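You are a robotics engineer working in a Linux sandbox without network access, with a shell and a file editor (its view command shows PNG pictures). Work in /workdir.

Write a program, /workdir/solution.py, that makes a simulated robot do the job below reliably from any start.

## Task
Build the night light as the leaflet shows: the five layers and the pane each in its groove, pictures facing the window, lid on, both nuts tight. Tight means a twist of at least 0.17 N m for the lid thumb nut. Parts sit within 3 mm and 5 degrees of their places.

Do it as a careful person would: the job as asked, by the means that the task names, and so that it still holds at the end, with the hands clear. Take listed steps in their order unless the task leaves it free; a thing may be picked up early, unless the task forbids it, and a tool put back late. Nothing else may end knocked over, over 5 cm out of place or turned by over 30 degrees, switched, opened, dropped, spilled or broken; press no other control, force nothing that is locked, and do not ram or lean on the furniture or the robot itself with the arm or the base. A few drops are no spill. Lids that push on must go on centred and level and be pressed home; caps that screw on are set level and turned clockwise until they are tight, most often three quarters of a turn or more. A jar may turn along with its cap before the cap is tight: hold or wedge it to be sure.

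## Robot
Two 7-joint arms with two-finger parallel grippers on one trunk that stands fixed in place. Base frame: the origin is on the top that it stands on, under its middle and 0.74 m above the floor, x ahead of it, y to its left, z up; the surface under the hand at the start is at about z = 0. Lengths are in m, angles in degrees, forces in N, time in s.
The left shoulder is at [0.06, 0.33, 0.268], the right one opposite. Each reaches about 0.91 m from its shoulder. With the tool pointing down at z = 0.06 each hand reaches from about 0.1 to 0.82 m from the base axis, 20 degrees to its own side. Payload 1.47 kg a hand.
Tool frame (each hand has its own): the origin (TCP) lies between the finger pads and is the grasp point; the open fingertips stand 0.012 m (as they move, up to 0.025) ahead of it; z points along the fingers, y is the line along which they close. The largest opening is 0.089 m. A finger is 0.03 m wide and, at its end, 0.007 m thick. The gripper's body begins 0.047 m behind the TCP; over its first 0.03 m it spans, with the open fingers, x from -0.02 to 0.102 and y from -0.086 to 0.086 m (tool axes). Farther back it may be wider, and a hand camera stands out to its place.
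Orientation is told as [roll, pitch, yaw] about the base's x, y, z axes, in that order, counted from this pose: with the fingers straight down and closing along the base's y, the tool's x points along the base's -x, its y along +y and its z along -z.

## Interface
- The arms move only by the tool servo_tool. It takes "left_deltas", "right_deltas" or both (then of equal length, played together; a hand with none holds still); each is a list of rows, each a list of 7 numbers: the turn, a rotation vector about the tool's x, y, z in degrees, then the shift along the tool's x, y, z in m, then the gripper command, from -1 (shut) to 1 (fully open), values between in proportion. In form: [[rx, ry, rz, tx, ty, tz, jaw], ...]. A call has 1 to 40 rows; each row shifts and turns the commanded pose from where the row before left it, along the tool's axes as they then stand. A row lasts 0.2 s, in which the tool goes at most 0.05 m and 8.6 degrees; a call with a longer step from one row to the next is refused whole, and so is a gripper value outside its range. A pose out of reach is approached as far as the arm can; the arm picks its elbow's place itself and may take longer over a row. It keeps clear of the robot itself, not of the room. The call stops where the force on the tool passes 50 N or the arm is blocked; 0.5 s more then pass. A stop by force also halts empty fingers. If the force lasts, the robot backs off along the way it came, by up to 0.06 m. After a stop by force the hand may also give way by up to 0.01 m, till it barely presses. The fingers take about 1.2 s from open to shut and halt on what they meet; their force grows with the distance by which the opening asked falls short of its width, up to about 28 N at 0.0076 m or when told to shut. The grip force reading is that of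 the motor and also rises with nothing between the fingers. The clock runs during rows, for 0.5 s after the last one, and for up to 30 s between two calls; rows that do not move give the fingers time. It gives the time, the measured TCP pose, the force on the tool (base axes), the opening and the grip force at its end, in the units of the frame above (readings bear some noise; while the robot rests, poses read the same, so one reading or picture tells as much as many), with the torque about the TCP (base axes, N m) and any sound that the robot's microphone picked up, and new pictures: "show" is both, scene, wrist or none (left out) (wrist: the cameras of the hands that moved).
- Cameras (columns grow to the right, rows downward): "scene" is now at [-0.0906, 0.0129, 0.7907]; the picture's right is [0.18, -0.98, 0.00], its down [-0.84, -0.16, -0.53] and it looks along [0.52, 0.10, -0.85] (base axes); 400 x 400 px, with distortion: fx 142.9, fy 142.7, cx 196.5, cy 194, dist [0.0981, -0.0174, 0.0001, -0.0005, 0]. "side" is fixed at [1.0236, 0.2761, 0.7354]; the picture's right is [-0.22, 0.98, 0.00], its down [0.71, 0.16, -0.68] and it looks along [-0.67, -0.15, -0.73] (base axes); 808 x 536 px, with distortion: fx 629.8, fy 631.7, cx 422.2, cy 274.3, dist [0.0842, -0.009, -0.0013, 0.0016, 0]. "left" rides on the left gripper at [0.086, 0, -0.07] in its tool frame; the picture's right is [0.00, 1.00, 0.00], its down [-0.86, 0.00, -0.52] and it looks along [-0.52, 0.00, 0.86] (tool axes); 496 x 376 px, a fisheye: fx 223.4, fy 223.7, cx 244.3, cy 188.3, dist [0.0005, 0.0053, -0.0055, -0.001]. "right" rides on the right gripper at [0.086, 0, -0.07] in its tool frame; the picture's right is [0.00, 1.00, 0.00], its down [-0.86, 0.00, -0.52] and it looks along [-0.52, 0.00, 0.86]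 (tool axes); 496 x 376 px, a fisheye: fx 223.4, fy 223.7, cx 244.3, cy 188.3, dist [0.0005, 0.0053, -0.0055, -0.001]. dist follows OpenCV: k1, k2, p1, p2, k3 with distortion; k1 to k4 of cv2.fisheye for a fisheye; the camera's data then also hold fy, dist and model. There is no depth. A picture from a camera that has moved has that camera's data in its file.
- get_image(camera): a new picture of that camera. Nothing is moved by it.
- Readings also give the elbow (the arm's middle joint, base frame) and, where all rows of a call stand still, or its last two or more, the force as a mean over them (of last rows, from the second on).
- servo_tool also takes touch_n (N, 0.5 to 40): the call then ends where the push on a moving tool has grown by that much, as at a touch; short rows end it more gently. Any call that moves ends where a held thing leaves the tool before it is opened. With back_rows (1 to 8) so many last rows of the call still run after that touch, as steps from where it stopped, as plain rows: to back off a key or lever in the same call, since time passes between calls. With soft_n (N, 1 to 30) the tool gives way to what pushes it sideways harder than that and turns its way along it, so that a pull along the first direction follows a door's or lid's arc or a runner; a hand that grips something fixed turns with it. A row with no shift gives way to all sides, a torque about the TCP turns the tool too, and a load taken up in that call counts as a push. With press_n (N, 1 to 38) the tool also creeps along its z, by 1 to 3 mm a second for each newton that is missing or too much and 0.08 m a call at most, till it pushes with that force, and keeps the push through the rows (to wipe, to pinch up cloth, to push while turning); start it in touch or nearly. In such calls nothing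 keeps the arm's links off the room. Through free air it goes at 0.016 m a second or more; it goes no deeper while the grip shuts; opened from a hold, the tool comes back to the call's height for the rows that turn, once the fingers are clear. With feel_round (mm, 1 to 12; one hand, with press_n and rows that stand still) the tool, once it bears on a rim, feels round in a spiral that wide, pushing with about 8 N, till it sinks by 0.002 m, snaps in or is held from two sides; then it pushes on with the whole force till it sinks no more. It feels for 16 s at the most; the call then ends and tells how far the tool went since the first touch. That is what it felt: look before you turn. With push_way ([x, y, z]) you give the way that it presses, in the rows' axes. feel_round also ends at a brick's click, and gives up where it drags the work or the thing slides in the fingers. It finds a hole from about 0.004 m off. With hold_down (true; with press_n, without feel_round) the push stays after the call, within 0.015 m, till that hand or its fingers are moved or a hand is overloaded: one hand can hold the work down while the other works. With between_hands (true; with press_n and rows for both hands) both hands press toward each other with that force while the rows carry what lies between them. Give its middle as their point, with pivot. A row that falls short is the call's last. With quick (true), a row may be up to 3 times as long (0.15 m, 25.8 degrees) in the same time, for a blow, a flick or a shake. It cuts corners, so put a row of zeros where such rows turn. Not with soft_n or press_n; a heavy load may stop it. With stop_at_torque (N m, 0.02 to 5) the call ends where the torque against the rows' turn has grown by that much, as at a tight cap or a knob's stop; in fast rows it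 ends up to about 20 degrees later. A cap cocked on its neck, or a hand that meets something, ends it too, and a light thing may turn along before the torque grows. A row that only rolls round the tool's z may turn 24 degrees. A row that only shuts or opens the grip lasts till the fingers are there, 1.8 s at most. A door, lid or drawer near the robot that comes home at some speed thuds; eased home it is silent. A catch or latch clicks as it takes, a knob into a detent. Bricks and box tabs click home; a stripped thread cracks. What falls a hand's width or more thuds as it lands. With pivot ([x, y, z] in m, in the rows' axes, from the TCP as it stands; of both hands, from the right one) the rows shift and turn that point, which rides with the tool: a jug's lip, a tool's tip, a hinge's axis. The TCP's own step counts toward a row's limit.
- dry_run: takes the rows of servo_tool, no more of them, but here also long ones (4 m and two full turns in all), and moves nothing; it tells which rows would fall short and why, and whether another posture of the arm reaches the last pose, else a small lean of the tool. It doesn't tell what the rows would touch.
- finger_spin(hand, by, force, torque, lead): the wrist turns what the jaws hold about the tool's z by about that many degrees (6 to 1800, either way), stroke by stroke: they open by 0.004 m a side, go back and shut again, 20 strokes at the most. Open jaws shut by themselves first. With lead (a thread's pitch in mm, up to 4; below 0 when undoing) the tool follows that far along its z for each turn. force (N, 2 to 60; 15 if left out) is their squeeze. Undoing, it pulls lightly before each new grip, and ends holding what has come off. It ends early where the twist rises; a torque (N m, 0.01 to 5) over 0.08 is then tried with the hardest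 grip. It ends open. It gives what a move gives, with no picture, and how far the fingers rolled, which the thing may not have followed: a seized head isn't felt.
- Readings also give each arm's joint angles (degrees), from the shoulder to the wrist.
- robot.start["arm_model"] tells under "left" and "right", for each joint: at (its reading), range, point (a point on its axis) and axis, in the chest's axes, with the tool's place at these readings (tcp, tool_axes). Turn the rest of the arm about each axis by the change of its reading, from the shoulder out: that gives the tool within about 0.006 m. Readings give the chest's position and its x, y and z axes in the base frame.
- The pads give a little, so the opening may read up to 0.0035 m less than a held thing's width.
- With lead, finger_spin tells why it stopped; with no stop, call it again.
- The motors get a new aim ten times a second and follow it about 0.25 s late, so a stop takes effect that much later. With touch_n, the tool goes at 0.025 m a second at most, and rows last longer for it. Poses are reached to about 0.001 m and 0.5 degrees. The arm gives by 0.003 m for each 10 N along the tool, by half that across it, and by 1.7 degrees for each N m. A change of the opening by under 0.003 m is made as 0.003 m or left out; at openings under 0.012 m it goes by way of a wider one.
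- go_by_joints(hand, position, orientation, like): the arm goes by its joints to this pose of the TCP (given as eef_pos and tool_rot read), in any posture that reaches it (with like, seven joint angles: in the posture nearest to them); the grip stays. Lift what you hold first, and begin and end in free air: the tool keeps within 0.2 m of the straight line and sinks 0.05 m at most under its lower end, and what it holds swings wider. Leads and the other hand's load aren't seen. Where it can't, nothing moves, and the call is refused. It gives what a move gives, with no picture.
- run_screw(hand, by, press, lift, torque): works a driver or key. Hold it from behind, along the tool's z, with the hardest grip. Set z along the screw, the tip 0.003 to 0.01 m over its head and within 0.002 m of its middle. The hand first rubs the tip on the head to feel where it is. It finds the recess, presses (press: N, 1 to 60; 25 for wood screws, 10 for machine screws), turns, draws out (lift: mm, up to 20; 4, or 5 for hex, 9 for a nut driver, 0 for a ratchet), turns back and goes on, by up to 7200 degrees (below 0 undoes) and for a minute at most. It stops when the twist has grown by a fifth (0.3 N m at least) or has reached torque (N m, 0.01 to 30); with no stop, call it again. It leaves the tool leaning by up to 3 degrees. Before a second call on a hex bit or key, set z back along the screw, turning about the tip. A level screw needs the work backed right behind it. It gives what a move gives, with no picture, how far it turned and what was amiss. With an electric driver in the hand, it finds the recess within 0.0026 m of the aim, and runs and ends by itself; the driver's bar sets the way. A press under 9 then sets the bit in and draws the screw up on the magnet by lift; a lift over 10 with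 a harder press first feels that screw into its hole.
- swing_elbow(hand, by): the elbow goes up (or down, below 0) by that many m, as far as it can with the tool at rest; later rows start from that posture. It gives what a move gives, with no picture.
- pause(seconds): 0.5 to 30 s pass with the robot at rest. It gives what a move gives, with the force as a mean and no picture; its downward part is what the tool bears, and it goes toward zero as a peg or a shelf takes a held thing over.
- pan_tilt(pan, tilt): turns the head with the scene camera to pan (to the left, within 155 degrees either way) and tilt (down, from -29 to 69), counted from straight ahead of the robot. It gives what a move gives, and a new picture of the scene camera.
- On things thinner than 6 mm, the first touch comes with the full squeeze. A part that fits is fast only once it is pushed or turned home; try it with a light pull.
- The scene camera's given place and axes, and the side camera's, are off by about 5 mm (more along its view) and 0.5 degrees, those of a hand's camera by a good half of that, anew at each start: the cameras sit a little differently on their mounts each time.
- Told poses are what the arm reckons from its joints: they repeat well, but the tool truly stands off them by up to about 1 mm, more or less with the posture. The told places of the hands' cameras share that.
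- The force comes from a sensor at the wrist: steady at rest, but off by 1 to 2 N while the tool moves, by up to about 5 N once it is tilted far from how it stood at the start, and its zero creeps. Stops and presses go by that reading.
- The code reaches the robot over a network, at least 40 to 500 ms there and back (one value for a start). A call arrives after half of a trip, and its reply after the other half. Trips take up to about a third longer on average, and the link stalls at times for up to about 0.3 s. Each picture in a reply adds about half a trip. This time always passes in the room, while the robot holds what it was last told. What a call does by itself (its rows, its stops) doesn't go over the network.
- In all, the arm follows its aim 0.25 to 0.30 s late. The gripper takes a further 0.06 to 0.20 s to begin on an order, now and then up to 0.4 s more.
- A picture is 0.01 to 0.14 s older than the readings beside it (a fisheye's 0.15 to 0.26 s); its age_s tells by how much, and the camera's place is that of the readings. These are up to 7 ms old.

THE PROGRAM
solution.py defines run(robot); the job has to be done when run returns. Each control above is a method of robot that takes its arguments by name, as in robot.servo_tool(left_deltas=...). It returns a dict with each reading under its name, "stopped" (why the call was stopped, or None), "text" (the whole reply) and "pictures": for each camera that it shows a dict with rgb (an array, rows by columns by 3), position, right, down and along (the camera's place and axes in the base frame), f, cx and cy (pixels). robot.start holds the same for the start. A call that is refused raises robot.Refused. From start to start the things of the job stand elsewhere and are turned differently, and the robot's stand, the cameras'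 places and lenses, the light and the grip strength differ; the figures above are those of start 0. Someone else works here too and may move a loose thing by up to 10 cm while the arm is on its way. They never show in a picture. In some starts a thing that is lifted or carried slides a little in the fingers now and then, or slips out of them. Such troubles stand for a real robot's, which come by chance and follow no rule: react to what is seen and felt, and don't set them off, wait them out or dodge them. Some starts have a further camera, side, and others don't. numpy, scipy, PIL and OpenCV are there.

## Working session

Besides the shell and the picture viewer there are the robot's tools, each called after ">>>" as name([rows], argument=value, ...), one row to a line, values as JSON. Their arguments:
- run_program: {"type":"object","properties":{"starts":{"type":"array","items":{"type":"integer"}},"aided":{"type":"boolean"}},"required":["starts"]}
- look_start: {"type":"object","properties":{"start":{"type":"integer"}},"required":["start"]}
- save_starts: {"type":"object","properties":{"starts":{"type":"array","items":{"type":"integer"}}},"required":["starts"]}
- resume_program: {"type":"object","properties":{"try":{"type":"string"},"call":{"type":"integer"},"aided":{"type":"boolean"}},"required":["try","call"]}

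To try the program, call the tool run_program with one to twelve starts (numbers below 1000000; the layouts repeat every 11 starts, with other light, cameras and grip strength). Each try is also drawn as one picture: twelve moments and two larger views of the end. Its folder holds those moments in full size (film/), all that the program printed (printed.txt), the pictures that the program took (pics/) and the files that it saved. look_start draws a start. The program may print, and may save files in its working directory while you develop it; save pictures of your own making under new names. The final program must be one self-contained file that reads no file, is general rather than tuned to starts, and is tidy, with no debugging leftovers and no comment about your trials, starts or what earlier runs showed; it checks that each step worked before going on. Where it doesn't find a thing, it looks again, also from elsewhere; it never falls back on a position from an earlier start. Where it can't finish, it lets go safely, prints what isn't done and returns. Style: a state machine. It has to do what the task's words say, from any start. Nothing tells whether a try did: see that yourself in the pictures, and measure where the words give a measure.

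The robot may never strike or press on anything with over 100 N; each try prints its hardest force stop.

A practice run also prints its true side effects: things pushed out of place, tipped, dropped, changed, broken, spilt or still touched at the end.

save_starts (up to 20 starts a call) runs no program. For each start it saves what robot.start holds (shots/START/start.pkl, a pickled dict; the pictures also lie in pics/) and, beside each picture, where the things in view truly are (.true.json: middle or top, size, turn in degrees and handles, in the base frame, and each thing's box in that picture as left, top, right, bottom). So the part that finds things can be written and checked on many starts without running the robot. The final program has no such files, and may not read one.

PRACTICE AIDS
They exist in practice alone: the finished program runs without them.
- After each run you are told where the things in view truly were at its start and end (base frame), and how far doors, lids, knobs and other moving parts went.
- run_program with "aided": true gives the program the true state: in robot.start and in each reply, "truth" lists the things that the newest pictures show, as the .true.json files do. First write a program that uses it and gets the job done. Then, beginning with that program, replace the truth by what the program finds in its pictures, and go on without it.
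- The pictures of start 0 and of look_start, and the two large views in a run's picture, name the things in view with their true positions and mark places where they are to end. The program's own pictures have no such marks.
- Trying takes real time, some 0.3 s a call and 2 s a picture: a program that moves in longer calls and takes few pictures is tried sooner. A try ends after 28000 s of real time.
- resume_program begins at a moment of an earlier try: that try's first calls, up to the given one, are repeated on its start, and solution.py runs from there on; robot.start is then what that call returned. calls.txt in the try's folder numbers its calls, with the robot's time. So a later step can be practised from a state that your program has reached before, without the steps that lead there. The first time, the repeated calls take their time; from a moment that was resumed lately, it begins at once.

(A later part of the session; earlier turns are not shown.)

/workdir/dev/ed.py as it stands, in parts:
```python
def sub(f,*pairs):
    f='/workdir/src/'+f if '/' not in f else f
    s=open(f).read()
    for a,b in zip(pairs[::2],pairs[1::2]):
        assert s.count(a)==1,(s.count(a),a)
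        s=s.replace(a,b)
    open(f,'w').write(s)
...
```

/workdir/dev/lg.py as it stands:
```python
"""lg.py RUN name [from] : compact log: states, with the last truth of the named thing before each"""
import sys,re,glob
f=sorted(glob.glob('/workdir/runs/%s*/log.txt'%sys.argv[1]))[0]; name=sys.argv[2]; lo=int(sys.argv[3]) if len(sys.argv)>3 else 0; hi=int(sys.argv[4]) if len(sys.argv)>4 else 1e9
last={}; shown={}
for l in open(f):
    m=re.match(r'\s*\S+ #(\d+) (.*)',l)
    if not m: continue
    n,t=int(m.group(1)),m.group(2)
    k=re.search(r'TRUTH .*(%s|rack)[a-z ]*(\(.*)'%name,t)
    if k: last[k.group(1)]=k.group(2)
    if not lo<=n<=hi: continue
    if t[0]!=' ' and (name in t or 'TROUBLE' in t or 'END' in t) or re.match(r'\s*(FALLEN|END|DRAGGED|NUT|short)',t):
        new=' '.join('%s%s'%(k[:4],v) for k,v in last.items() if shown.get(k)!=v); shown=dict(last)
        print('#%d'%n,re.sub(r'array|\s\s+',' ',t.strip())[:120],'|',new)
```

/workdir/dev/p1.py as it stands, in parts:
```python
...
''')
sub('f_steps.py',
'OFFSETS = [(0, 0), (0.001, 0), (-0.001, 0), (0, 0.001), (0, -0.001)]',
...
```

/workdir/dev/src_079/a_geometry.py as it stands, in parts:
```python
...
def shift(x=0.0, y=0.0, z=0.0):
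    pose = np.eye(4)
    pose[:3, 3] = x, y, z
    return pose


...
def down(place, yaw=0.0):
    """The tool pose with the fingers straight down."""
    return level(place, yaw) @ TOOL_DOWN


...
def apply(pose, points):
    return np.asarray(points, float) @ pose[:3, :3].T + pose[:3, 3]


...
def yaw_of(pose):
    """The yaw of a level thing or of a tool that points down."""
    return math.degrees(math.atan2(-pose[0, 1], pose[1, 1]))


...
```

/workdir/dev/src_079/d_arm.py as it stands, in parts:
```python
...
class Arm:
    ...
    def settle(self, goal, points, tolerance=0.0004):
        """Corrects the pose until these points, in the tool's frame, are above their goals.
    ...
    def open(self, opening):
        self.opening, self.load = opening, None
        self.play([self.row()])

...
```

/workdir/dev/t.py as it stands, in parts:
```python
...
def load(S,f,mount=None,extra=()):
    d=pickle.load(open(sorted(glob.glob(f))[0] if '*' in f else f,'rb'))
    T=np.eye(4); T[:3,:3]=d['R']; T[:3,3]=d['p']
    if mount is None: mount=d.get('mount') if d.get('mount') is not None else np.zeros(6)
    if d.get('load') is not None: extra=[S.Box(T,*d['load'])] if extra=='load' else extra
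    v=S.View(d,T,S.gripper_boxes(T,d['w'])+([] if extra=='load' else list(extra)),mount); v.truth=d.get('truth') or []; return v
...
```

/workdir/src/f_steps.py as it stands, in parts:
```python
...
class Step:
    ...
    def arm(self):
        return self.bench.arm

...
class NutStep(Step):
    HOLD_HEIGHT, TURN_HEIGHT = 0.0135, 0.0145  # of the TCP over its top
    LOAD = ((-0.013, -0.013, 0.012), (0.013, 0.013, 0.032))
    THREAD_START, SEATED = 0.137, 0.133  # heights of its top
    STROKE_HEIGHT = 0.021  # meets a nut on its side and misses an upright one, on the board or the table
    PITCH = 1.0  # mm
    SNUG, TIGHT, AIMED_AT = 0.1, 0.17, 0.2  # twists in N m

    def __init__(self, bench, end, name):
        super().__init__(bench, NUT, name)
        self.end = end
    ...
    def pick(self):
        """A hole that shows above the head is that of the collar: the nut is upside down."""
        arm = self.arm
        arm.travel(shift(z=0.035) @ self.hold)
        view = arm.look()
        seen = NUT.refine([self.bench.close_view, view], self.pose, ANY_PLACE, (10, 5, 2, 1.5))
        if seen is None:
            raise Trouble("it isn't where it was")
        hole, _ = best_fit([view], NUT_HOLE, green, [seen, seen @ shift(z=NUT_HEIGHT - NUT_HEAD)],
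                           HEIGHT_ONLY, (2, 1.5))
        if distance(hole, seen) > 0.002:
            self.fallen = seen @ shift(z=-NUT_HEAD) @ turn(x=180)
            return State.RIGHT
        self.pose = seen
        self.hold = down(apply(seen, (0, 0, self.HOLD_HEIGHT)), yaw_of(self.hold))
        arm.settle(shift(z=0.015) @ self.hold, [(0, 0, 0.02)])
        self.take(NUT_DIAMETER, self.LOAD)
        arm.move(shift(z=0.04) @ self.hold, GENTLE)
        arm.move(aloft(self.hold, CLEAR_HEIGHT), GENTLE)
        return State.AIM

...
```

```bash
cd /workdir && ls runs/080_start152 | head -20; cat runs/080_start152/printed.txt | head -30; grep -n "second nut" runs/080_start152/log.txt | head; cat dev/debug.py
```

```text
calls.txt
elbow.txt
film
film.png
log.txt
pics
printed.txt
solution.py
v001.pkl
v002.pkl
v003.pkl
v004.pkl
v005.pkl
v006.pkl
v007.pkl
v008.pkl
v009.pkl
v010.pkl
v011.pkl
v012.pkl
first nut, PICK: it isn't where it was
second nut, PICK: the fingers met something on their way down
second nut, PICK: the fingers met something on their way down
second nut, PICK: the fingers met something on their way down
second nut, PICK: the fingers met something on their way down
second nut, PICK: the fingers met something on their way down
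second nut, PICK: the fingers met something on their way down
second nut, PICK: the fingers met something on their way down
second nut, PICK: the fingers met something on their way down
second nut, PICK: the fingers met something on their way down
Not done: second nut
296: 639.9 #353 second nut FIND
310: 672.4 #379 second nut PICK
320: 684.0 #387 second nut FIND
324: 692.0 #395 second nut PICK
340: 709.0 #407 second nut FIND
346: 727.0 #421 second nut PICK
356: 740.6 #430 second nut FIND
360: 746.2 #438 second nut PICK
370: 757.5 #446 second nut FIND
374: 769.9 #461 second nut PICK


# ==== DEBUG (development only) ====
import pickle as _pk, time as _tm, traceback as _tb
np.set_printoptions(precision=2, suppress=True, linewidth=200)
_ELB = open('elbow.txt', 'w'); _LOG = open('log.txt', 'w'); _N = [0]; _T = {}; _NOW = [0.0, 0]; _KEEP = True; _SKIP = 0
def _log(*a): print('%6.1f #%d' % tuple(_NOW), *a, file=_LOG, flush=True)
def _p(T):
    if T is None: return 'None'
    return '%s y%.1f r%s' % (np.round(T[:3, 3] * 1000, 1), yaw_of(T), np.round(np.degrees(np.arcsin(T[2, :2])), 1))
def _truth(tr):
    for i, t in enumerate(tr or []):
        if 'centre' not in t: continue
        v = (tuple(t['centre']), t.get('yaw'), t.get('tilt'))
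        if 'nut' in t['name']:
            v = (v[0], v[2])
            if v not in _T and not 0.14 < v[0][2]: _T[v] = 1; _log('      TRUTH nut', *v)
        elif _T.get(t['name']) != v:
            if t['name'] not in _T or 'layer' not in t['name'] and 'pane' not in t['name'] or abs(_T[t['name']][0][2] - v[0][2]) > 0.0005 or v[2] != _T[t['name']][2] or abs(v[0][2]-0.062)>0.002: _log('      TRUTH', t['name'], *v)
            _T[t['name']] = v
class _Robot:
    def __init__(s, r): s._r = r; s.start = r.start; s.Refused = r.Refused; s.reply = r.start; _truth(r.start.get('truth'))
    def __getattr__(s, n):
        def call(**k):
            _NOW[1] += 1; r = getattr(s._r, n)(**k); _NOW[0] = r.get('time_s', _NOW[0]); s.reply = r
            if r.get('stopped') or n == 'finger_spin':
                h = k.get('hand') or ('left' if 'left_deltas' in k else 'right')
                _log('    stop', r[h + '_eef_pos'], r[h + '_tool_rot'], 'F', r[h + '_force'], r[h + '_torque'], 'w', r[h + '_grip_width'], 'J7', r[h + '_joint angles'][6], r['text'].split('head pan')[1][20:].strip().replace('\n', ' | ')[:170])
                if n == 'finger_spin': _log('      yaws', [(t['name'][-4:], t['yaw']) for t in r.get('truth', []) if 'nut' in t['name'] and t['centre'][2] > 0.1 or 'case' in t['name']])
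            for h in ('left', 'right'):
                if k.get(h + '_deltas', [[0]*7])[0][2] == 3: _log('    turn', r[h + '_torque'][2], r[h + '_force'], r[h + '_grip_width'], r[h + '_eef_pos'][2], [t['yaw'] for t in r.get('truth', []) if 'nut' in t['name'] and t['centre'][2] > 0.1 or 'case' in t['name']])
                if n == 'servo_tool' and h + '_deltas' in k and 'short' in r['text']: _log('    short', r[h + '_eef_pos'], r[h + '_tool_rot'], r[h + '_joint angles'], r['text'].split('head pan')[1][20:].strip().replace('\n', ' | ')[:250])
            if n in ('servo_tool', 'finger_spin', 'go_by_joints', 'swing_elbow'): print(_NOW[1], *r['right_elbow'], *r['right_eef_pos'], *r['right_joint angles'], *r['left_elbow'], *r['left_eef_pos'], *r['left_joint angles'], file=_ELB, flush=True)
            _truth(r.get('truth')); return r
        return call
def _wrap(cls, name, after):
    f = getattr(cls, name) if cls else globals()[name]
    def g(*a, **k):
        r = f(*a, **k); after(r, *a, **k); return r
    setattr(cls, name, g) if cls else globals().__setitem__(name, g)
def _saw(v, arm):
    _N[0] += 1; v.n = _N[0]; d = dict(arm.robot.reply['pictures'][arm.side])
    d.update(p=arm.pose[:3, 3], R=arm.pose[:3, :3], w=arm.width, truth=arm.robot.reply.get('truth'), mount=arm.mount, load=arm.load)
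    if _KEEP: _pk.dump(d, open('v%03d.pkl' % _N[0], 'wb'))
    _log('  look', _N[0], arm.side, _p(arm.pose))
_wrap(Arm, 'look', _saw)
_NAMES = {id(t.edges): t.name for t in [CASE, LID, STUD, NUT, RACK, *PLATES]}; _NAMES[id(NUT_HOLE)] = 'hole'
_wrap(None, 'fit', lambda r, V, E, *a, **k: id(E) in _NAMES and _log('    fit', _NAMES.get(id(E), '?'), [v.n for v in V], _p(r[0]), 'sup %.2f' % r[1], a[4] if len(a) > 4 else ''))
_wrap(Arm, 'settle', lambda r, arm, goal, pts, *a: _log('    settled', np.round((apply(arm.pose, pts) - apply(goal, pts))[:, :2].ravel() * 1000, 1), _p(arm.pose)))
_wrap(Arm, 'feel_toward', lambda r, arm, goal, *a, **k: _log('    felt', r, _p(arm.pose), 'goal z %.1f' % (1000 * goal[2, 3])))
_wrap(Arm, 'open', lambda r, arm, w: _log('    jaws', w, arm.width, 'T', arm.twist))
for _n in ('take', 'measure_grip'): _wrap(Step, _n, lambda r, s, *a, **k: _log('    grip', np.round(place_of(s.grip) * 1000, 2), np.round(wrap(Rotation.from_matrix((TOOL_DOWN @ s.grip)[:3, :3]).as_euler('xyz', degrees=True), 180), 2)))
_wrap(Arm, 'park', lambda r, arm: _log('  parked', _p(arm.pose), arm.robot.reply[arm.side + '_joint angles'], arm.robot.reply[arm.side + '_elbow']))
_wrap(Plate, 'find_fallen', lambda r, p, V, mid: _log('  FALLEN', None if r is None else (np.round(apply(r, (0, 0, -PLATE_HEIGHT / 2)) * 1000, 1), 'tilt %.0f head %.0f top' % (tilt_of(r), heading_of(r)), np.round(place_of(r) * 1000))))
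_wrap(PlateStep, 'rack_end', lambda r, s: _log('  END', _p(r[0]), 'neighbour %.3f' % r[1]))
_wrap(PlateStep, 'drag', lambda r, s, spot, x, y: _log('  DRAGGED', _p(spot), '%.3f %.3f' % (x, y)))
_h = Machine.handler
def _handler(s, state):
    _log(s.steps[0].name if s.steps else '', state.name); return _h(s, state)
Machine.handler = _handler
_wrap(Machine, 'recover', lambda r, s, state, t: _log('TROUBLE', t, '->', r.name))
def run(robot):
    m = Machine(_Robot(robot)); del m.steps[:_SKIP]; m.bench.lid_on = _SKIP > 6
    m.run(); _log('END cpu %.0f' % _tm.process_time())
def _tell(r, tag, arm, *names):
    print(tag, 'w %.1f' % (arm.width * 1000), np.round(place_of(arm.pose) * 1000), 'F', r.reply.get(arm.side + '_force'), [(t['name'][:6], t['centre'], t['yaw'], t['tilt']) for t in r.reply['truth'] if any(n in t['name'] for n in names)])
_wrap(Plate, 'find_askew', lambda r, p, V, c: _log('  FALLEN askew', None if r is None else (np.round(apply(r, (0, 0, -PLATE_HEIGHT / 2)) * 1000, 1), rotation_between(c, r))))
```

```bash
cd /workdir && sed -n 296,400p runs/080_start152/log.txt | cut -c1-330
```

```text
 639.9 #353 second nut FIND
 641.6 #354     jaws 0.05 0.0505 T 0.0
 641.6 #354     fit nut [52] [236.8 210.9  19. ] y-0.0 r[0. 0.] sup 1.00 
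 650.0 #359   look 57 right [322.7 210.8 179.8] y0.1 r[0.  0.1]
 650.0 #359     fit nut [57] [116.8  90.9  19. ] y-0.0 r[0. 0.] sup 0.00 
 650.0 #359     fit nut [1] [239.8 211.3  19. ] y-0.0 r[0. 0.] sup 0.59 
 653.4 #364   look 58 right [325.2 211.4 179.8] y0.1 r[0.  0.1]
 653.4 #364     fit nut [58] [231.3  96.4  19. ] y-0.0 r[0. 0.] sup 0.16 
 658.6 #368   look 59 right [419.8 149.5 338.9] y-89.7 r[0.2 0.2]
 658.6 #368     fit nut [59] [692.3 195.9  19. ] y-0.0 r[0. 0.] sup 0.19 
 664.3 #373   look 60 right [299.6 149.7 299.4] y-179.9 r[0.  0.1]
 664.3 #373     fit nut [60] [123.7 182.8  19. ] y-0.0 r[0. 0.] sup 0.84 
 672.4 #378   look 61 right [209.1 181.9 179.4] y0.1 r[ 0.1 -0. ]
 672.4 #378     fit nut [61] [126.  181.4  19. ] y-0.0 r[0. 0.] sup 1.00 
 672.4 #379 second nut PICK
 677.0 #383   look 62 right [125.  180.1  67. ] y0.1 r[ 0.1 -0. ]
 677.0 #383     fit nut [61, 62] [126.2 181.6  18.5] y-0.0 r[0. 0.] sup 1.00 
 677.0 #383     fit hole [62] [126.2 181.6  19. ] y-0.0 r[0. 0.] sup 1.00 
 677.0 #383     fit hole [62] [126.2 181.6  19. ] y-0.0 r[0. 0.] sup 1.00 
 681.2 #385     settled [-0.3 -0.2] [125.9 181.4  46.6] y0.1 r[0.  0.1]
 682.7 #386     stop [0.1258, 0.1822, 0.0388] [0.0, 0.0, 0.1] F [0.4, 0.2, 1.2] [-0.15, 0.06, -0.01] w 0.0508 J7 -77.6 stopped in row 3 (right hand): the force on the tool changed by as much as was asked; the commanded pose now lies on the row's line, as far along as the tool got
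 684.0 #387     stop [0.1259, 0.1821, 0.0389] [0.0, 0.0, 0.1] F [0.4, 0.5, 0.8] [-0.09, 0.09, -0.01] w 0.0505 J7 -77.6 stopped in row 2 (right hand): the force on the tool changed by as much as was asked; the commanded pose now lies on the row's line, as far along as the tool got
 684.0 #387     felt False [125.9 182.1  38.9] y0.1 r[0. 0.] goal z 32.0
 684.0 #387 TROUBLE the fingers met something on their way down -> FIND
 684.0 #387 second nut FIND
 685.1 #388     jaws 0.05 0.0505 T -0.01
 692.0 #394   look 63 right [126.1  94.7 179.6] y-90.2 r[ 0.2 -0. ]
 692.0 #394     fit nut [63] [125.9 181.5  18.5] y-0.0 r[0. 0.] sup 1.00 
 692.0 #395 second nut PICK
 698.0 #399   look 64 right [126.4 180.7  67.1] y-90.1 r[ 0.1 -0.1]
 698.0 #399     fit nut [63, 64] [125.8 181.4  18.3] y-0.0 r[0. 0.] sup 1.00 
 698.0 #399     fit hole [64] [125.8 181.4  18.8] y-0.0 r[0. 0.] sup 1.00 
 698.0 #399     fit hole [64] [125.8 181.4  18.8] y-0.0 r[0. 0.] sup 1.00 
 699.5 #400     short [0.1265, 0.1807, 0.067] [-0.1, 0.1, -90.1] [111.9, 24.7, -30.9, 117.2, 18.6, 42.7, -20.3] 
 700.9 #401     short [0.1266, 0.1807, 0.0643] [-0.1, 0.0, -90.1] [111.7, 25.1, -30.6, 117.1, 18.7, 42.4, -20.4] 
 702.3 #402     short [0.1265, 0.1808, 0.0647] [-0.1, 0.2, -90.3] [111.7, 24.9, -30.5, 117.3, 18.8, 42.2, -20.2] 
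 703.7 #403     short [0.1265, 0.1812, 0.0628] [-0.1, 0.3, -90.4] [113.3, 25.6, -32.3, 117.3, 20.3, 42.2, -21.3] 
 705.2 #404     short [0.1264, 0.1811, 0.0624] [-0.1, 0.2, -90.3] [113.3, 25.6, -32.2, 117.3, 20.3, 42.2, -21.2] 
 706.6 #405     short [0.1264, 0.1807, 0.0603] [-0.1, 0.2, -90.4] [113.1, 25.9, -32.0, 117.3, 20.5, 41.9, -21.4] 
 708.0 #406     short [0.126, 0.181, 0.0608] [-0.1, 0.2, -90.3] [114.8, 26.4, -33.8, 117.1, 21.7, 42.4, -22.2] 
 708.0 #406     settled [ 0.2 -0.4] [126.  181.   60.8] y-90.3 r[ 0.2 -0.1]
 709.0 #407     short [0.1259, 0.181, 0.0608] [-0.1, 0.2, -90.3] [114.8, 26.4, -33.8, 117.1, 21.7, 42.4, -22.2] 
 709.0 #407     felt False [125.9 181.   60.8] y-90.3 r[ 0.2 -0.1] goal z 31.8
 709.0 #407 TROUBLE the fingers met something on their way down -> FIND
 709.0 #407 second nut FIND
 711.0 #409   parked [500.1 420.1 420.1] y180.0 r[0.2 0. ] [19.8, -3.5, -29.8, 88.7, -1.7, 94.2, -10.2] [0.0949, 0.3449, 0.563]
 717.6 #411   parked [ 420.  -330.3  420.1] y-89.9 r[0. 0.] [-20.5, -21.0, 15.3, 105.2, 5.4, 95.1, -95.8] [0.011, -0.297, 0.5601]
 722.1 #413     jaws 0.05 0.0505 T -0.01
 727.0 #419   look 65 right [ 65.6 120.7 179.1] y-135.0 r[ 0.1 -0.1]
 727.0 #419     fit nut [65] [125.9 181.3  18.3] y-0.0 r[0. 0.] sup 1.00 
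 727.0 #421 second nut PICK
 732.0 #425   look 66 right [126.8 181.4  65.7] y-135.0 r[ 0.1 -0.1]
 732.0 #425     fit nut [65, 66] [125.8 181.1  17.8] y-0.0 r[0. 0.] sup 1.00 
 732.0 #425     fit hole [66] [125.8 181.1  18.6] y-0.0 r[0. 0.] sup 1.00 
 732.0 #425     fit hole [66] [125.8 181.1  18.6] y-0.0 r[0. 0.] sup 1.00 
 738.0 #428     settled [0.3 0.2] [126.1 181.3  46.3] y-135.3 r[0. 0.]
 739.4 #429     stop [0.1256, 0.1806, 0.0387] [0.2, 0.0, -134.8] F [0.7, 0.6, 1.1] [-0.18, 0.1, -0.02] w 0.0508 J7 60.8 stopped in row 3 (right hand): the force on the tool changed by as much as was asked; the commanded pose now lies on the row's line, as far along as the tool got
 740.6 #430     stop [0.1255, 0.1805, 0.0388] [0.1, 0.0, -134.8] F [0.5, 0.2, 0.5] [-0.11, 0.08, -0.01] w 0.0505 J7 60.8 stopped in row 2 (right hand): the force on the tool changed by as much as was asked; the commanded pose now lies on the row's line, as far along as the tool got
 740.6 #430     felt False [125.5 180.5  38.8] y-134.8 r[0.  0.1] goal z 31.3
 740.6 #430 TROUBLE the fingers met something on their way down -> FIND
 740.6 #430 second nut FIND
 741.6 #431     jaws 0.05 0.0505 T -0.01
 746.2 #437   look 67 right [ 65.4 120.3 179.9] y-135.3 r[ 0.  -0.1]
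 746.2 #437     fit nut [67] [125.8 181.6  17.8] y-0.0 r[0. 0.] sup 1.00 
 746.2 #438 second nut PICK
 751.0 #442   look 68 right [126.1 181.9  66.1] y-135.3 r[ 0.  -0.1]
 751.0 #442     fit nut [67, 68] [126.  181.4  18.4] y-0.0 r[0. 0.] sup 1.00 
 751.0 #442     fit hole [68] [126.  181.4  19.3] y-0.0 r[0. 0.] sup 1.00 
 751.0 #442     fit hole [68] [126.  181.4  19.3] y-0.0 r[0. 0.] sup 1.00 
 754.9 #444     settled [0.2 0.2] [126.2 181.6  46.7] y-135.2 r[-0.1  0. ]
 756.3 #445     stop [0.1262, 0.1817, 0.0387] [0.2, -0.1, -135.2] F [1.0, 0.1, 1.2] [-0.12, 0.08, 0.0] w 0.0508 J7 61.1 stopped in row 3 (right hand): the force on the tool changed by as much as was asked; the commanded pose now lies on the row's line, as far along as the tool got
 757.5 #446     stop [0.1258, 0.1818, 0.0387] [0.1, -0.1, -135.2] F [0.3, 0.2, 0.6] [-0.1, 0.11, -0.02] w 0.0505 J7 61.1 stopped in row 2 (right hand): the force on the tool changed by as much as was asked; the commanded pose now lies on the row's line, as far along as the tool got
 757.5 #446     felt False [125.8 181.8  38.7] y-135.2 r[-0.1  0.1] goal z 31.9
 757.5 #446 TROUBLE the fingers met something on their way down -> FIND
 757.5 #446 second nut FIND
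 758.5 #447     jaws 0.05 0.0505 T -0.01
 769.9 #457   look 69 right [186.9 240.9 180. ] y45.4 r[-0.3  0.4]
 769.9 #457     fit nut [69] [126.  181.3  18.4] y-0.0 r[0. 0.] sup 1.00 
 769.9 #461 second nut PICK
 775.7 #465   look 70 right [126.1 181.   66.7] y45.4 r[-0.3  0.3]
 775.7 #465     fit nut [69, 70] [125.8 181.6  18.5] y-0.0 r[0. 0.] sup 0.94 
 775.7 #465     fit hole [70] [125.8 181.6  19.3] y-0.0 r[0. 0.] sup 1.00 
 775.7 #465     fit hole [70] [125.8 181.6  19.3] y-0.0 r[0. 0.] sup 1.00 
 779.6 #467     settled [0.3 0.4] [126.1 181.9  47.1] y45.1 r[-0.1  0.2]
 781.2 #468     stop [0.1257, 0.1822, 0.0388] [0.1, -0.1, 45.1] F [0.5, 0.4, 0.4] [-0.09, 0.1, -0.01] w 0.0505 J7 -105.2 stopped in row 4 (right hand): the force on the tool changed by as much as was asked; the commanded pose now lies on the row's line, as far along as the tool got
 782.4 #469     stop [0.1257, 0.1822, 0.0388] [0.1, -0.1, 45.1] F [0.6, 0.9, 0.7] [-0.11, 0.12, -0.01] w 0.0505 J7 -105.2 stopped in row 2 (right hand): the force on the tool changed by as much as was asked; the commanded pose now lies on the row's line, as far along as the tool got
 782.4 #469     felt False [125.7 182.2  38.8] y45.1 r[-0.1  0.1] goal z 32.0
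 782.4 #469 TROUBLE the fingers met something on their way down -> FIND
 782.4 #469 second nut FIND
 783.5 #470     jaws 0.05 0.0505 T -0.01
 790.2 #479   look 71 right [187.  241.9 179.3] y45.1 r[0. 0.]
 790.2 #479     fit nut [71] [126.3 181.4  18.5] y-0.0 r[0. 0.] sup 1.00 
 790.2 #482 second nut PICK
 795.6 #486   look 72 right [126.1 179.9  66.8] y45.1 r[0. 0.]
 795.6 #486     fit nut [71, 72] [126.  181.7  18. ] y-0.0 r[0. 0.] sup 0.94 
 795.6 #486     fit hole [72] [126.  181.7  18.9] y-0.0 r[0. 0.] sup 1.00 
 795.6 #486     fit hole [72] [126.  181.7  18.9] y-0.0 r[0. 0.] sup 1.00 
 803.3 #490     settled [-0.3  0.3] [125.7 182.   46.5] y45.2 r[0. 0.]
 804.8 #491     stop [0.1261, 0.1818, 0.0385] [-0.2, 0.1, 45.1] F [0.7, 0.4, 0.8] [-0.13, 0.13, -0.02] w 0.0508 J7 -105.9 stopped in row 3 (right hand): the force on the tool changed by as much as was asked; the commanded pose now lies on the row's line, as far along as the tool got
 806.1 #492     stop [0.1259, 0.1819, 0.0385] [-0.1, 0.1, 45.1] F [0.9, 0.3, 0.2] [-0.11, 0.16, -0.01] w 0.0505 J7 -105.9 stopped in row 2 (right hand): the force on the tool changed by as much as was asked; the commanded pose now lies on the row's line, as far along as the tool got
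 806.1 #492     felt False [125.9 181.9  38.5] y45.1 r[ 0.1 -0.1] goal z 31.5
 806.1 #492 TROUBLE the fingers met something on their way down -> FIND
 806.1 #492 second nut FIND
 807.1 #493     jaws 0.05 0.0505 T -0.01
 813.8 #501   look 73 right [187.1 242.  180.5] y45.2 r[0. 0.]
```

View /workdir/runs/080_start152/film.png

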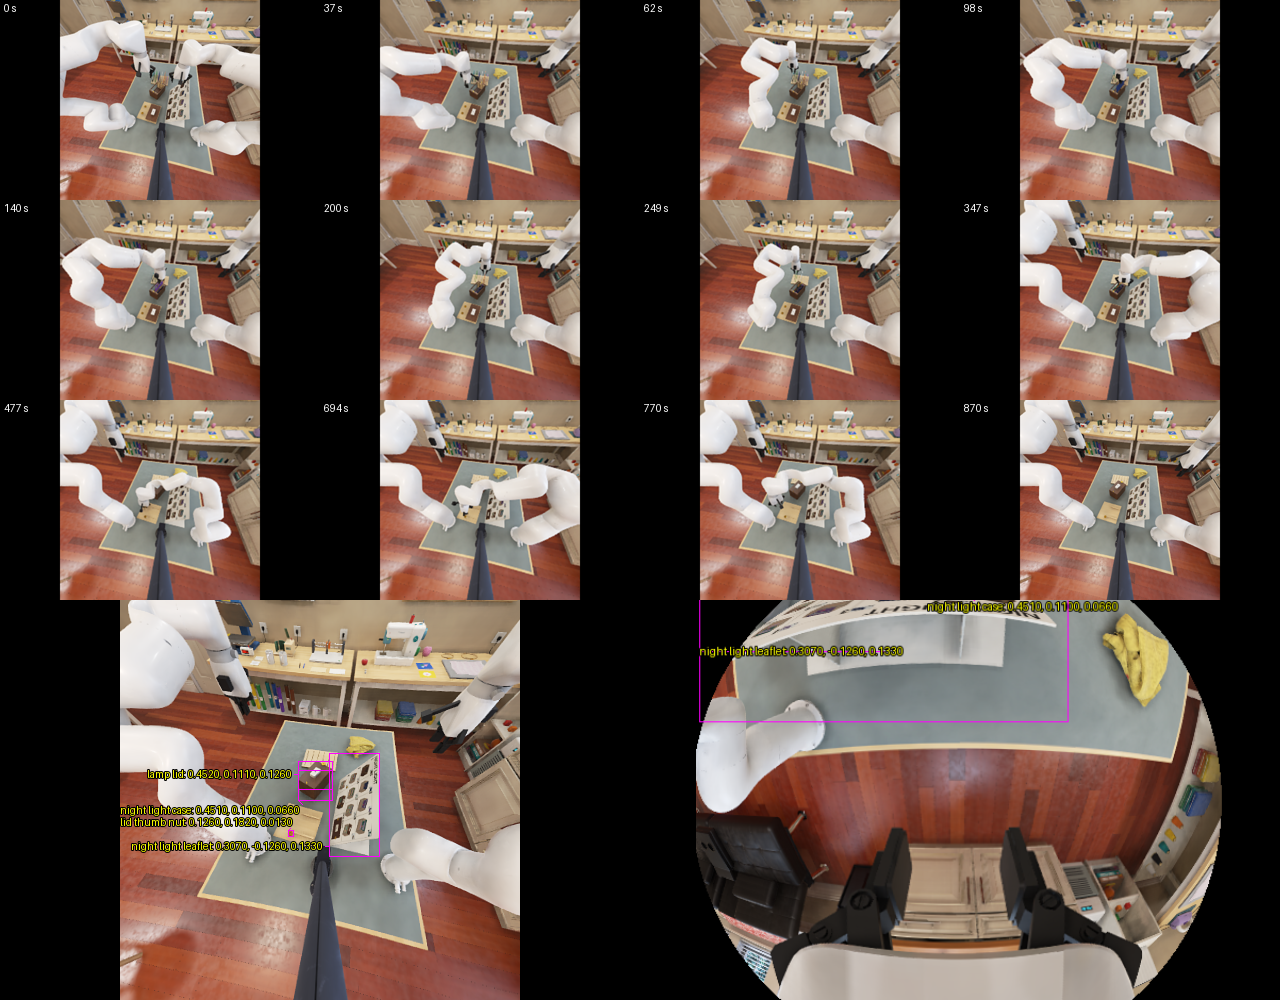

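```bash
cd /workdir && ls runs/080_start152/film; grep -E "^(383|386|387|429|468) " runs/080_start152/elbow.txt; cat dev/t.py | head -60; python - <<'E'
import pickle,cv2,numpy as np,glob
fs=sorted(glob.glob('/workdir/runs/080_start152/film/*'))
ims=[cv2.cvtColor(pickle.load(open('/workdir/runs/080_start152/v%03d.pkl'%n,'rb'))['rgb'],cv2.COLOR_RGB2BGR) for n in (61,62,66,70)]
cv2.imwrite('/workdir/v1.png',np.vstack([np.hstack(ims[:2]),np.hstack(ims[2:])]))
E
```

```text
00_0s.png
01_37s.png
02_62s.png
03_98s.png
04_140s.png
05_200s.png
06_249s.png
07_347s.png
08_477s.png
09_694s.png
10_770s.png
11_870s.png
386 0.166 -0.1721 0.4969 0.1258 0.1822 0.0388 46.5 31.3 37.9 116.5 -28.8 41.6 -77.6 0.0949 0.3451 0.5629 0.5001 0.4201 0.4201 19.8 -3.5 -29.8 88.7 -1.7 94.2 -10.2
387 0.166 -0.1721 0.4969 0.1259 0.1821 0.0389 46.5 31.3 37.9 116.5 -28.8 41.5 -77.6 0.0949 0.3451 0.5629 0.5001 0.4201 0.42 19.8 -3.5 -29.8 88.7 -1.7 94.2 -10.2
429 0.1821 -0.1749 0.4912 0.1256 0.1806 0.0387 41.3 33.7 43.8 116.3 -34.1 43.5 60.8 0.0949 0.345 0.5632 0.5001 0.42 0.42 19.8 -3.5 -29.8 88.7 -1.7 94.2 -10.1
468 0.2621 -0.1871 0.434 0.1257 0.1822 0.0388 24.1 51.5 66.5 113.5 -58.2 57.6 -105.2 0.0951 0.3451 0.5629 0.5001 0.42 0.42 19.7 -3.5 -29.7 88.7 -1.7 94.2 -10.1
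import sys,glob,pickle,time,os
import numpy as np, cv2
np.set_printoptions(precision=2,suppress=True,linewidth=200)
def build(*parts):
    g={'__name__':'sol'}
    import types; m=types.ModuleType('sol'); sys.modules['sol']=m
    exec(compile(''.join(open(f).read() for f in sorted(glob.glob('/workdir/src/*.py')) if not parts or os.path.basename(f)[0] in parts),'sol','exec'),m.__dict__); return m
def load(S,f,mount=None,extra=()):
    d=pickle.load(open(sorted(glob.glob(f))[0] if '*' in f else f,'rb'))
    T=np.eye(4); T[:3,:3]=d['R']; T[:3,3]=d['p']
    if mount is None: mount=d.get('mount') if d.get('mount') is not None else np.zeros(6)
    if d.get('load') is not None: extra=[S.Box(T,*d['load'])] if extra=='load' else extra
    v=S.View(d,T,S.gripper_boxes(T,d['w'])+([] if extra=='load' else list(extra)),mount); v.truth=d.get('truth') or []; return v
def truth(S,v,name):
    t=[t for t in v.truth if t['name']==name]
    return S.level(t[0]['centre'],S.wrap(t[0]['yaw'],180)) if t else None
def draw(S,v,thing=None,pose=None,scale=2,reach=1.5,im=None,edges=None):
    if im is None: im=cv2.resize(v.rgb.astype(np.uint8),None,fx=scale,fy=scale,interpolation=cv2.INTER_CUBIC)[...,::-1].copy()
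    if thing is not None and pose is not None:
        E=(edges or thing.edges).moved(pose); seen,found,px,_=S.find_edges(v,E,thing.fine,reach); u=v.project(E.point)
        for a,s,f,q in zip(u,seen,found,px):
            if s: cv2.circle(im,tuple(int(x) for x in np.round(((a+.5)*scale-.5)*16)),20,(0,255,0) if f and np.linalg.norm(q-a)<.8 else (0,0,255),-1,cv2.LINE_AA,4)
    return im
def sheet(ims,cols,f='/workdir/v1.png'):
    h=max(i.shape[0] for i in ims); w=max(i.shape[1] for i in ims)
    ims=[cv2.copyMakeBorder(i,0,h-i.shape[0],0,w-i.shape[1],cv2.BORDER_CONSTANT) for i in ims]
    while len(ims)%cols: ims.append(0*ims[0])
    cv2.imwrite(f,np.vstack([np.hstack(ims[i:i+cols]) for i in range(0,len(ims),cols)]))
def crop(im,v,p,r,scale):
    u=(v.project(p)*scale).astype(int); im=cv2.copyMakeBorder(im,r*scale,r*scale,r*scale,r*scale,cv2.BORDER_CONSTANT); return im[u[1]:u[1]+2*r*scale,u[0]:u[0]+2*r*scale]
NAMES=['sky layer','mountain layer','forest layer','cottage layer','meadow layer','night light pane']
def xyy(S,T): return np.r_[T[:2,3]*1000,S.yaw_of(T)]
```

View /workdir/v1.png

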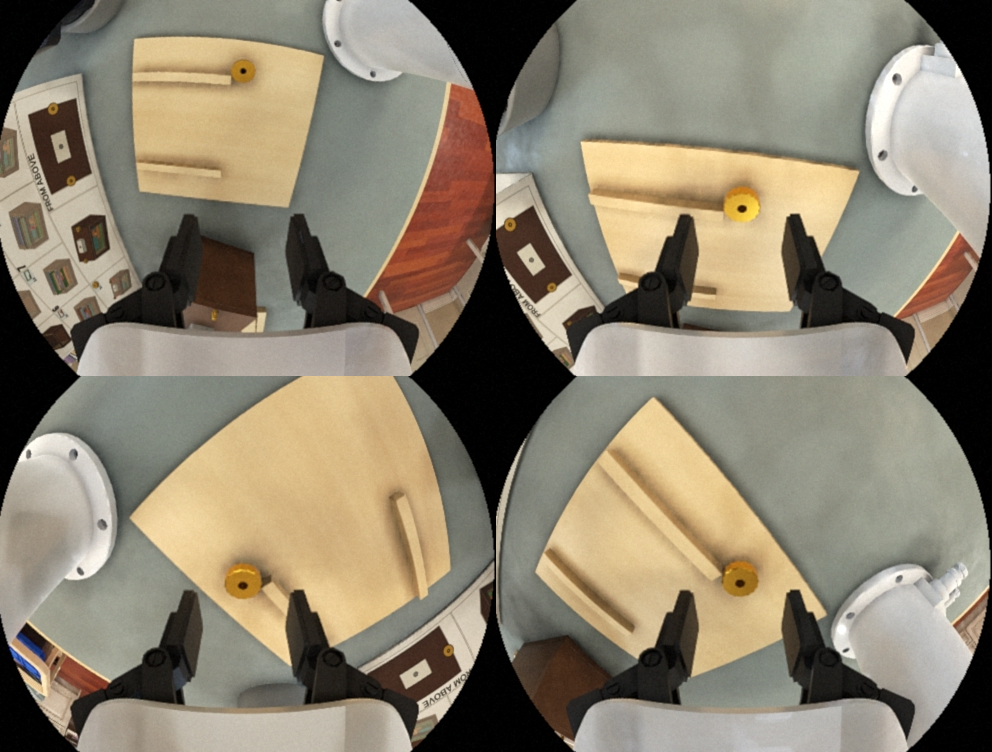

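```bash
cd /workdir && cp -r src dev/src_080 && cat dev/ed.py && cd dev && python - <<'E'
from ed import *
sub('f_steps.py','''        self.hold = down(apply(seen, (0, 0, self.HOLD_HEIGHT)), yaw_of(self.hold))
        arm.settle(shift(z=0.015) @ self.hold, [(0, 0, 0.02)])
''','''        hemmed_in = self.blocks >= 2
        self.hold = down(apply(seen, (0, 0, self.RIM_HEIGHT if hemmed_in else self.HOLD_HEIGHT)), yaw_of(self.hold))
        if hemmed_in:
            arm.open(0.03)
        arm.settle(shift(z=0.015) @ self.hold, [(0, 0, 0.02)])
''','''    HOLD_HEIGHT, TURN_HEIGHT = 0.0135, 0.0145  # of the TCP over its top
''','''    HOLD_HEIGHT, TURN_HEIGHT, RIM_HEIGHT = 0.0135, 0.0145, 0.0215  # of the TCP over its top
''')
E
cd .. && python dev/res.py 080_start152 387 dev/e28.py
```

```text
def sub(f,*pairs):
    f='/workdir/src/'+f if '/' not in f else f
    s=open(f).read()
    for a,b in zip(pairs[::2],pairs[1::2]):
        assert s.count(a)==1,(s.count(a),a)
        s=s.replace(a,b)
    open(f,'w').write(s)
def span(f,a,b,new):
    f='/workdir/src/'+f if '/' not in f else f
    s=open(f).read(); i=s.index(a); j=s.index(b,i) if b else len(s)
    open(f,'w').write(s[:i]+new+s[j:])
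8 {'left': [1.11, 2.59, -6.38, -0.24, -0.05, -0.14], 'right': [1.63, -0.72, -3.82, -0.34, -0.13, 0.2]} (0.4516, 0.111, -25.5) None
```

>>> resume_program(try="080_start152", call=387, aided=true)

```text
start 152: the program ran to its end; ended at 965 s after 145 calls; force stops 0; side effects: none; picture: runs/081_start152/film.png
truly, at the start (base frame, m): night light case middle [0.451, 0.111, 0.066], turned 155.0 degrees; sky layer middle [0.67, 0.134, 0.054], turned -180.0 degrees; mountain layer middle [0.67, 0.02, 0.054], turned -180.0 degrees; forest layer middle [0.67, 0.21, 0.054], turned -180.0 degrees; cottage layer middle [0.67, 0.058, 0.054], turned -180.0 degrees; meadow layer middle [0.67, 0.172, 0.054], turned -180.0 degrees; night light pane middle [0.67, 0.096, 0.054], turned -180.0 degrees; lamp lid middle [0.183, 0.108, 0.03], turned 173.0 degrees; lid thumb nut middle [0.237, 0.212, 0.013], turned 83.0 degrees; lid thumb nut middle [0.158, 0.222, 0.013], turned 83.0 degrees; night light leaflet middle [0.307, -0.126, 0.133], turned 178.0 degrees; lamp lid board middle [0.189, 0.152, 0.008], turned 173.0 degrees
truly, at the end (base frame, m): night light case middle [0.451, 0.111, 0.066], turned 154.0 degrees; sky layer middle [0.435, 0.077, 0.062], turned 154.0 degrees; mountain layer middle [0.441, 0.091, 0.062], turned 154.0 degrees; forest layer middle [0.448, 0.104, 0.062], turned 154.0 degrees; cottage layer middle [0.454, 0.118, 0.062], turned 154.0 degrees; meadow layer middle [0.461, 0.131, 0.062], turned 154.0 degrees; night light pane middle [0.468, 0.144, 0.062], turned 154.0 degrees; lamp lid middle [0.451, 0.112, 0.126], turned -26.0 degrees; lid thumb nut middle [0.524, 0.075, 0.127], turned -143.0 degrees;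 lid thumb nut middle [0.378, 0.147, 0.127], turned 172.0 degrees; night light leaflet middle [0.307, -0.126, 0.133], turned 178.0 degrees
second nut, PICK: the fingers met something on their way down
second nut, PICK: the fingers met something on their way down
```

```bash
cd /workdir && cat runs/080_start151/printed.txt; python dev/lg.py 080_start151 meadow | head -70
```

```text
meadow layer, PICK: it slipped out of the fingers
Other plates are in the way of the fallen meadow layer, so they go in first.
meadow layer, RIGHT: it slipped out of the fingers
meadow layer, RIGHT: it slipped out of the fingers
meadow layer, RIGHT: it slipped out of the fingers
meadow layer, RIGHT: it slipped out of the fingers
meadow layer, RIGHT: it slipped out of the fingers
meadow layer, PICK: the fingers didn't get hold of it
meadow layer, RIGHT: it slipped out of the fingers
Not done: meadow layer, lid, first nut, second nut
#153 meadow layer FIND | 
#158 meadow layer PICK | 
#165 TROUBLE it slipped out of the fingers -> FIND | 
#165 meadow layer FIND | 
#175 FALLEN ( ([658.6, 131.2, 45.9]), 'tilt 53 head 4 top',  ([661., 92., 76.])) | 
#175 meadow layer RIGHT | 
#175 END [645.2 226.8 16. ] y4.2 r[0. 0.] neighbour -0.140 | 
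#175 meadow layer POSTPONE | 
#199 meadow layer FIND | 
#209 FALLEN ( ([659. , 116.9, 17.1]), 'tilt 90 head 4 top',  ([663., 68., 18.])) | 
#209 meadow layer RIGHT | 
#209 END [645.6 222.8 16. ] y4.0 r[0. 0.] neighbour -1.000 | 
#216 DRAGGED [656.8 147.5 16.8] y4.0 r[0. 0.] -0.006 0.057 | 
#216 meadow layer FIND | 
#227 FALLEN ( ([651.6, 168. , 17.2]), 'tilt 90 head 4 top',  ([655., 119., 17.])) | 
#227 meadow layer RIGHT | 
#227 END [645.8 222.7 16. ] y4.0 r[0. 0.] neighbour -1.000 | 
#234 DRAGGED [653.7 137.4 17.3] y4.0 r[0. 0.] -0.002 0.030 | 
#234 meadow layer FIND | 
#245 FALLEN ( ([649.6, 190.2, 17.3]), 'tilt 90 head 4 top',  ([653., 141., 17.])) | 
#245 meadow layer RIGHT | 
#245 END [645.7 222.6 16. ] y4.1 r[0. 0.] neighbour -1.000 | 
#252 TROUBLE it slipped out of the fingers -> FIND | 
#252 meadow layer FIND | 
#263 FALLEN ( ([650.5, 173.5, 17.3]), 'tilt 90 head 3 top',  ([653., 124., 17.])) | 
#263 meadow layer RIGHT | 
#263 END [645.7 222.6 16. ] y4.0 r[0. 0.] neighbour -1.000 | 
#270 DRAGGED [652.2 142.9 17.2] y4.0 r[0. 0.] -0.001 0.025 | 
#270 meadow layer FIND | 
#281 FALLEN ( ([649.5, 192.5, 17.3]), 'tilt 90 head 3 top',  ([652., 143., 17.])) | 
#281 meadow layer RIGHT | 
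#281 END [645.7 222.8 16. ] y4.0 r[0. 0.] neighbour -1.000 | 
#288 TROUBLE it slipped out of the fingers -> FIND | 
#288 meadow layer FIND | 
#299 FALLEN ( ([650.6, 175.4, 17.2]), 'tilt 90 head 3 top',  ([653., 126., 17.])) | 
#299 meadow layer RIGHT | 
#299 END [645.6 222.3 16. ] y4.1 r[0. 0.] neighbour -1.000 | 
#306 DRAGGED [652.1 144.8 17.2] y4.1 r[0. 0.] -0.002 0.023 | 
#306 meadow layer FIND | 
#317 FALLEN ( ([649.3, 191.2, 17.4]), 'tilt 90 head 3 top',  ([651., 142., 18.])) | 
#317 meadow layer RIGHT | 
#317 END [645.6 222.6 16. ] y4.0 r[0. 0.] neighbour -1.000 | 
#324 TROUBLE it slipped out of the fingers -> FIND | 
#324 meadow layer FIND | 
#335 FALLEN ( ([650.8, 174.3, 17.2]), 'tilt 90 head 3 top',  ([653., 125., 17.])) | 
#335 meadow layer RIGHT | 
#335 END [645.7 222.7 16. ] y4.0 r[0. 0.] neighbour -1.000 | 
#342 DRAGGED [652.3 143.6 17.2] y4.0 r[0. 0.] -0.002 0.024 | 
#342 meadow layer FIND | 
#353 FALLEN ( ([649.4, 191.2, 17.4]), 'tilt 90 head 3 top',  ([652., 142., 18.])) | 
#353 meadow layer RIGHT | 
#353 END [645.7 222.6 16. ] y4.1 r[0. 0.] neighbour -1.000 | 
#366 meadow layer REGRIP | 
#377 meadow layer FIND | 
#388 FALLEN ( ([650.8, 167.7, 17.2]), 'tilt 90 head 4 top',  ([647., 217., 18.])) | 
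#388 meadow layer RIGHT | 
#388 END [646. 222.6 16. ] y4.0 r[0. 0.] neighbour -1.000 | 
#395 DRAGGED [653. 137.1 17.1] y4.0 r[0. 0.] -0.001 0.031 | 
#395 meadow layer FIND | 
#406 FALLEN ( ([649.2, 193.1, 17.3]), 'tilt 89 head 4 top',  ([646., 242., 18.])) | 
#406 meadow layer RIGHT | 
#406 END [646. 222.9 16. ] y4.0 r[0. 0.] neighbour -1.000 | 
#413 TROUBLE it slipped out of the fingers -> FIND | 
#413 meadow layer FIND | 
#424 FALLEN ( ([650.6, 177.2, 17.4]), 'tilt 89 head 4 top',  ([647., 227., 18.])) | 
#424 meadow layer RIGHT | 
#424 END [646. 222.3 16. ] y4.0 r[0. 0.] neighbour -1.000 | 
#431 DRAGGED [652.7 146.6 17.1] y4.0 r[0. 0.] -0.001 0.021 | 
#431 meadow layer FIND | 
#442 FALLEN ( ([648.3, 194. , 17.2]), 'tilt 89 head 4 top',  ([645., 243., 18.])) | 
```

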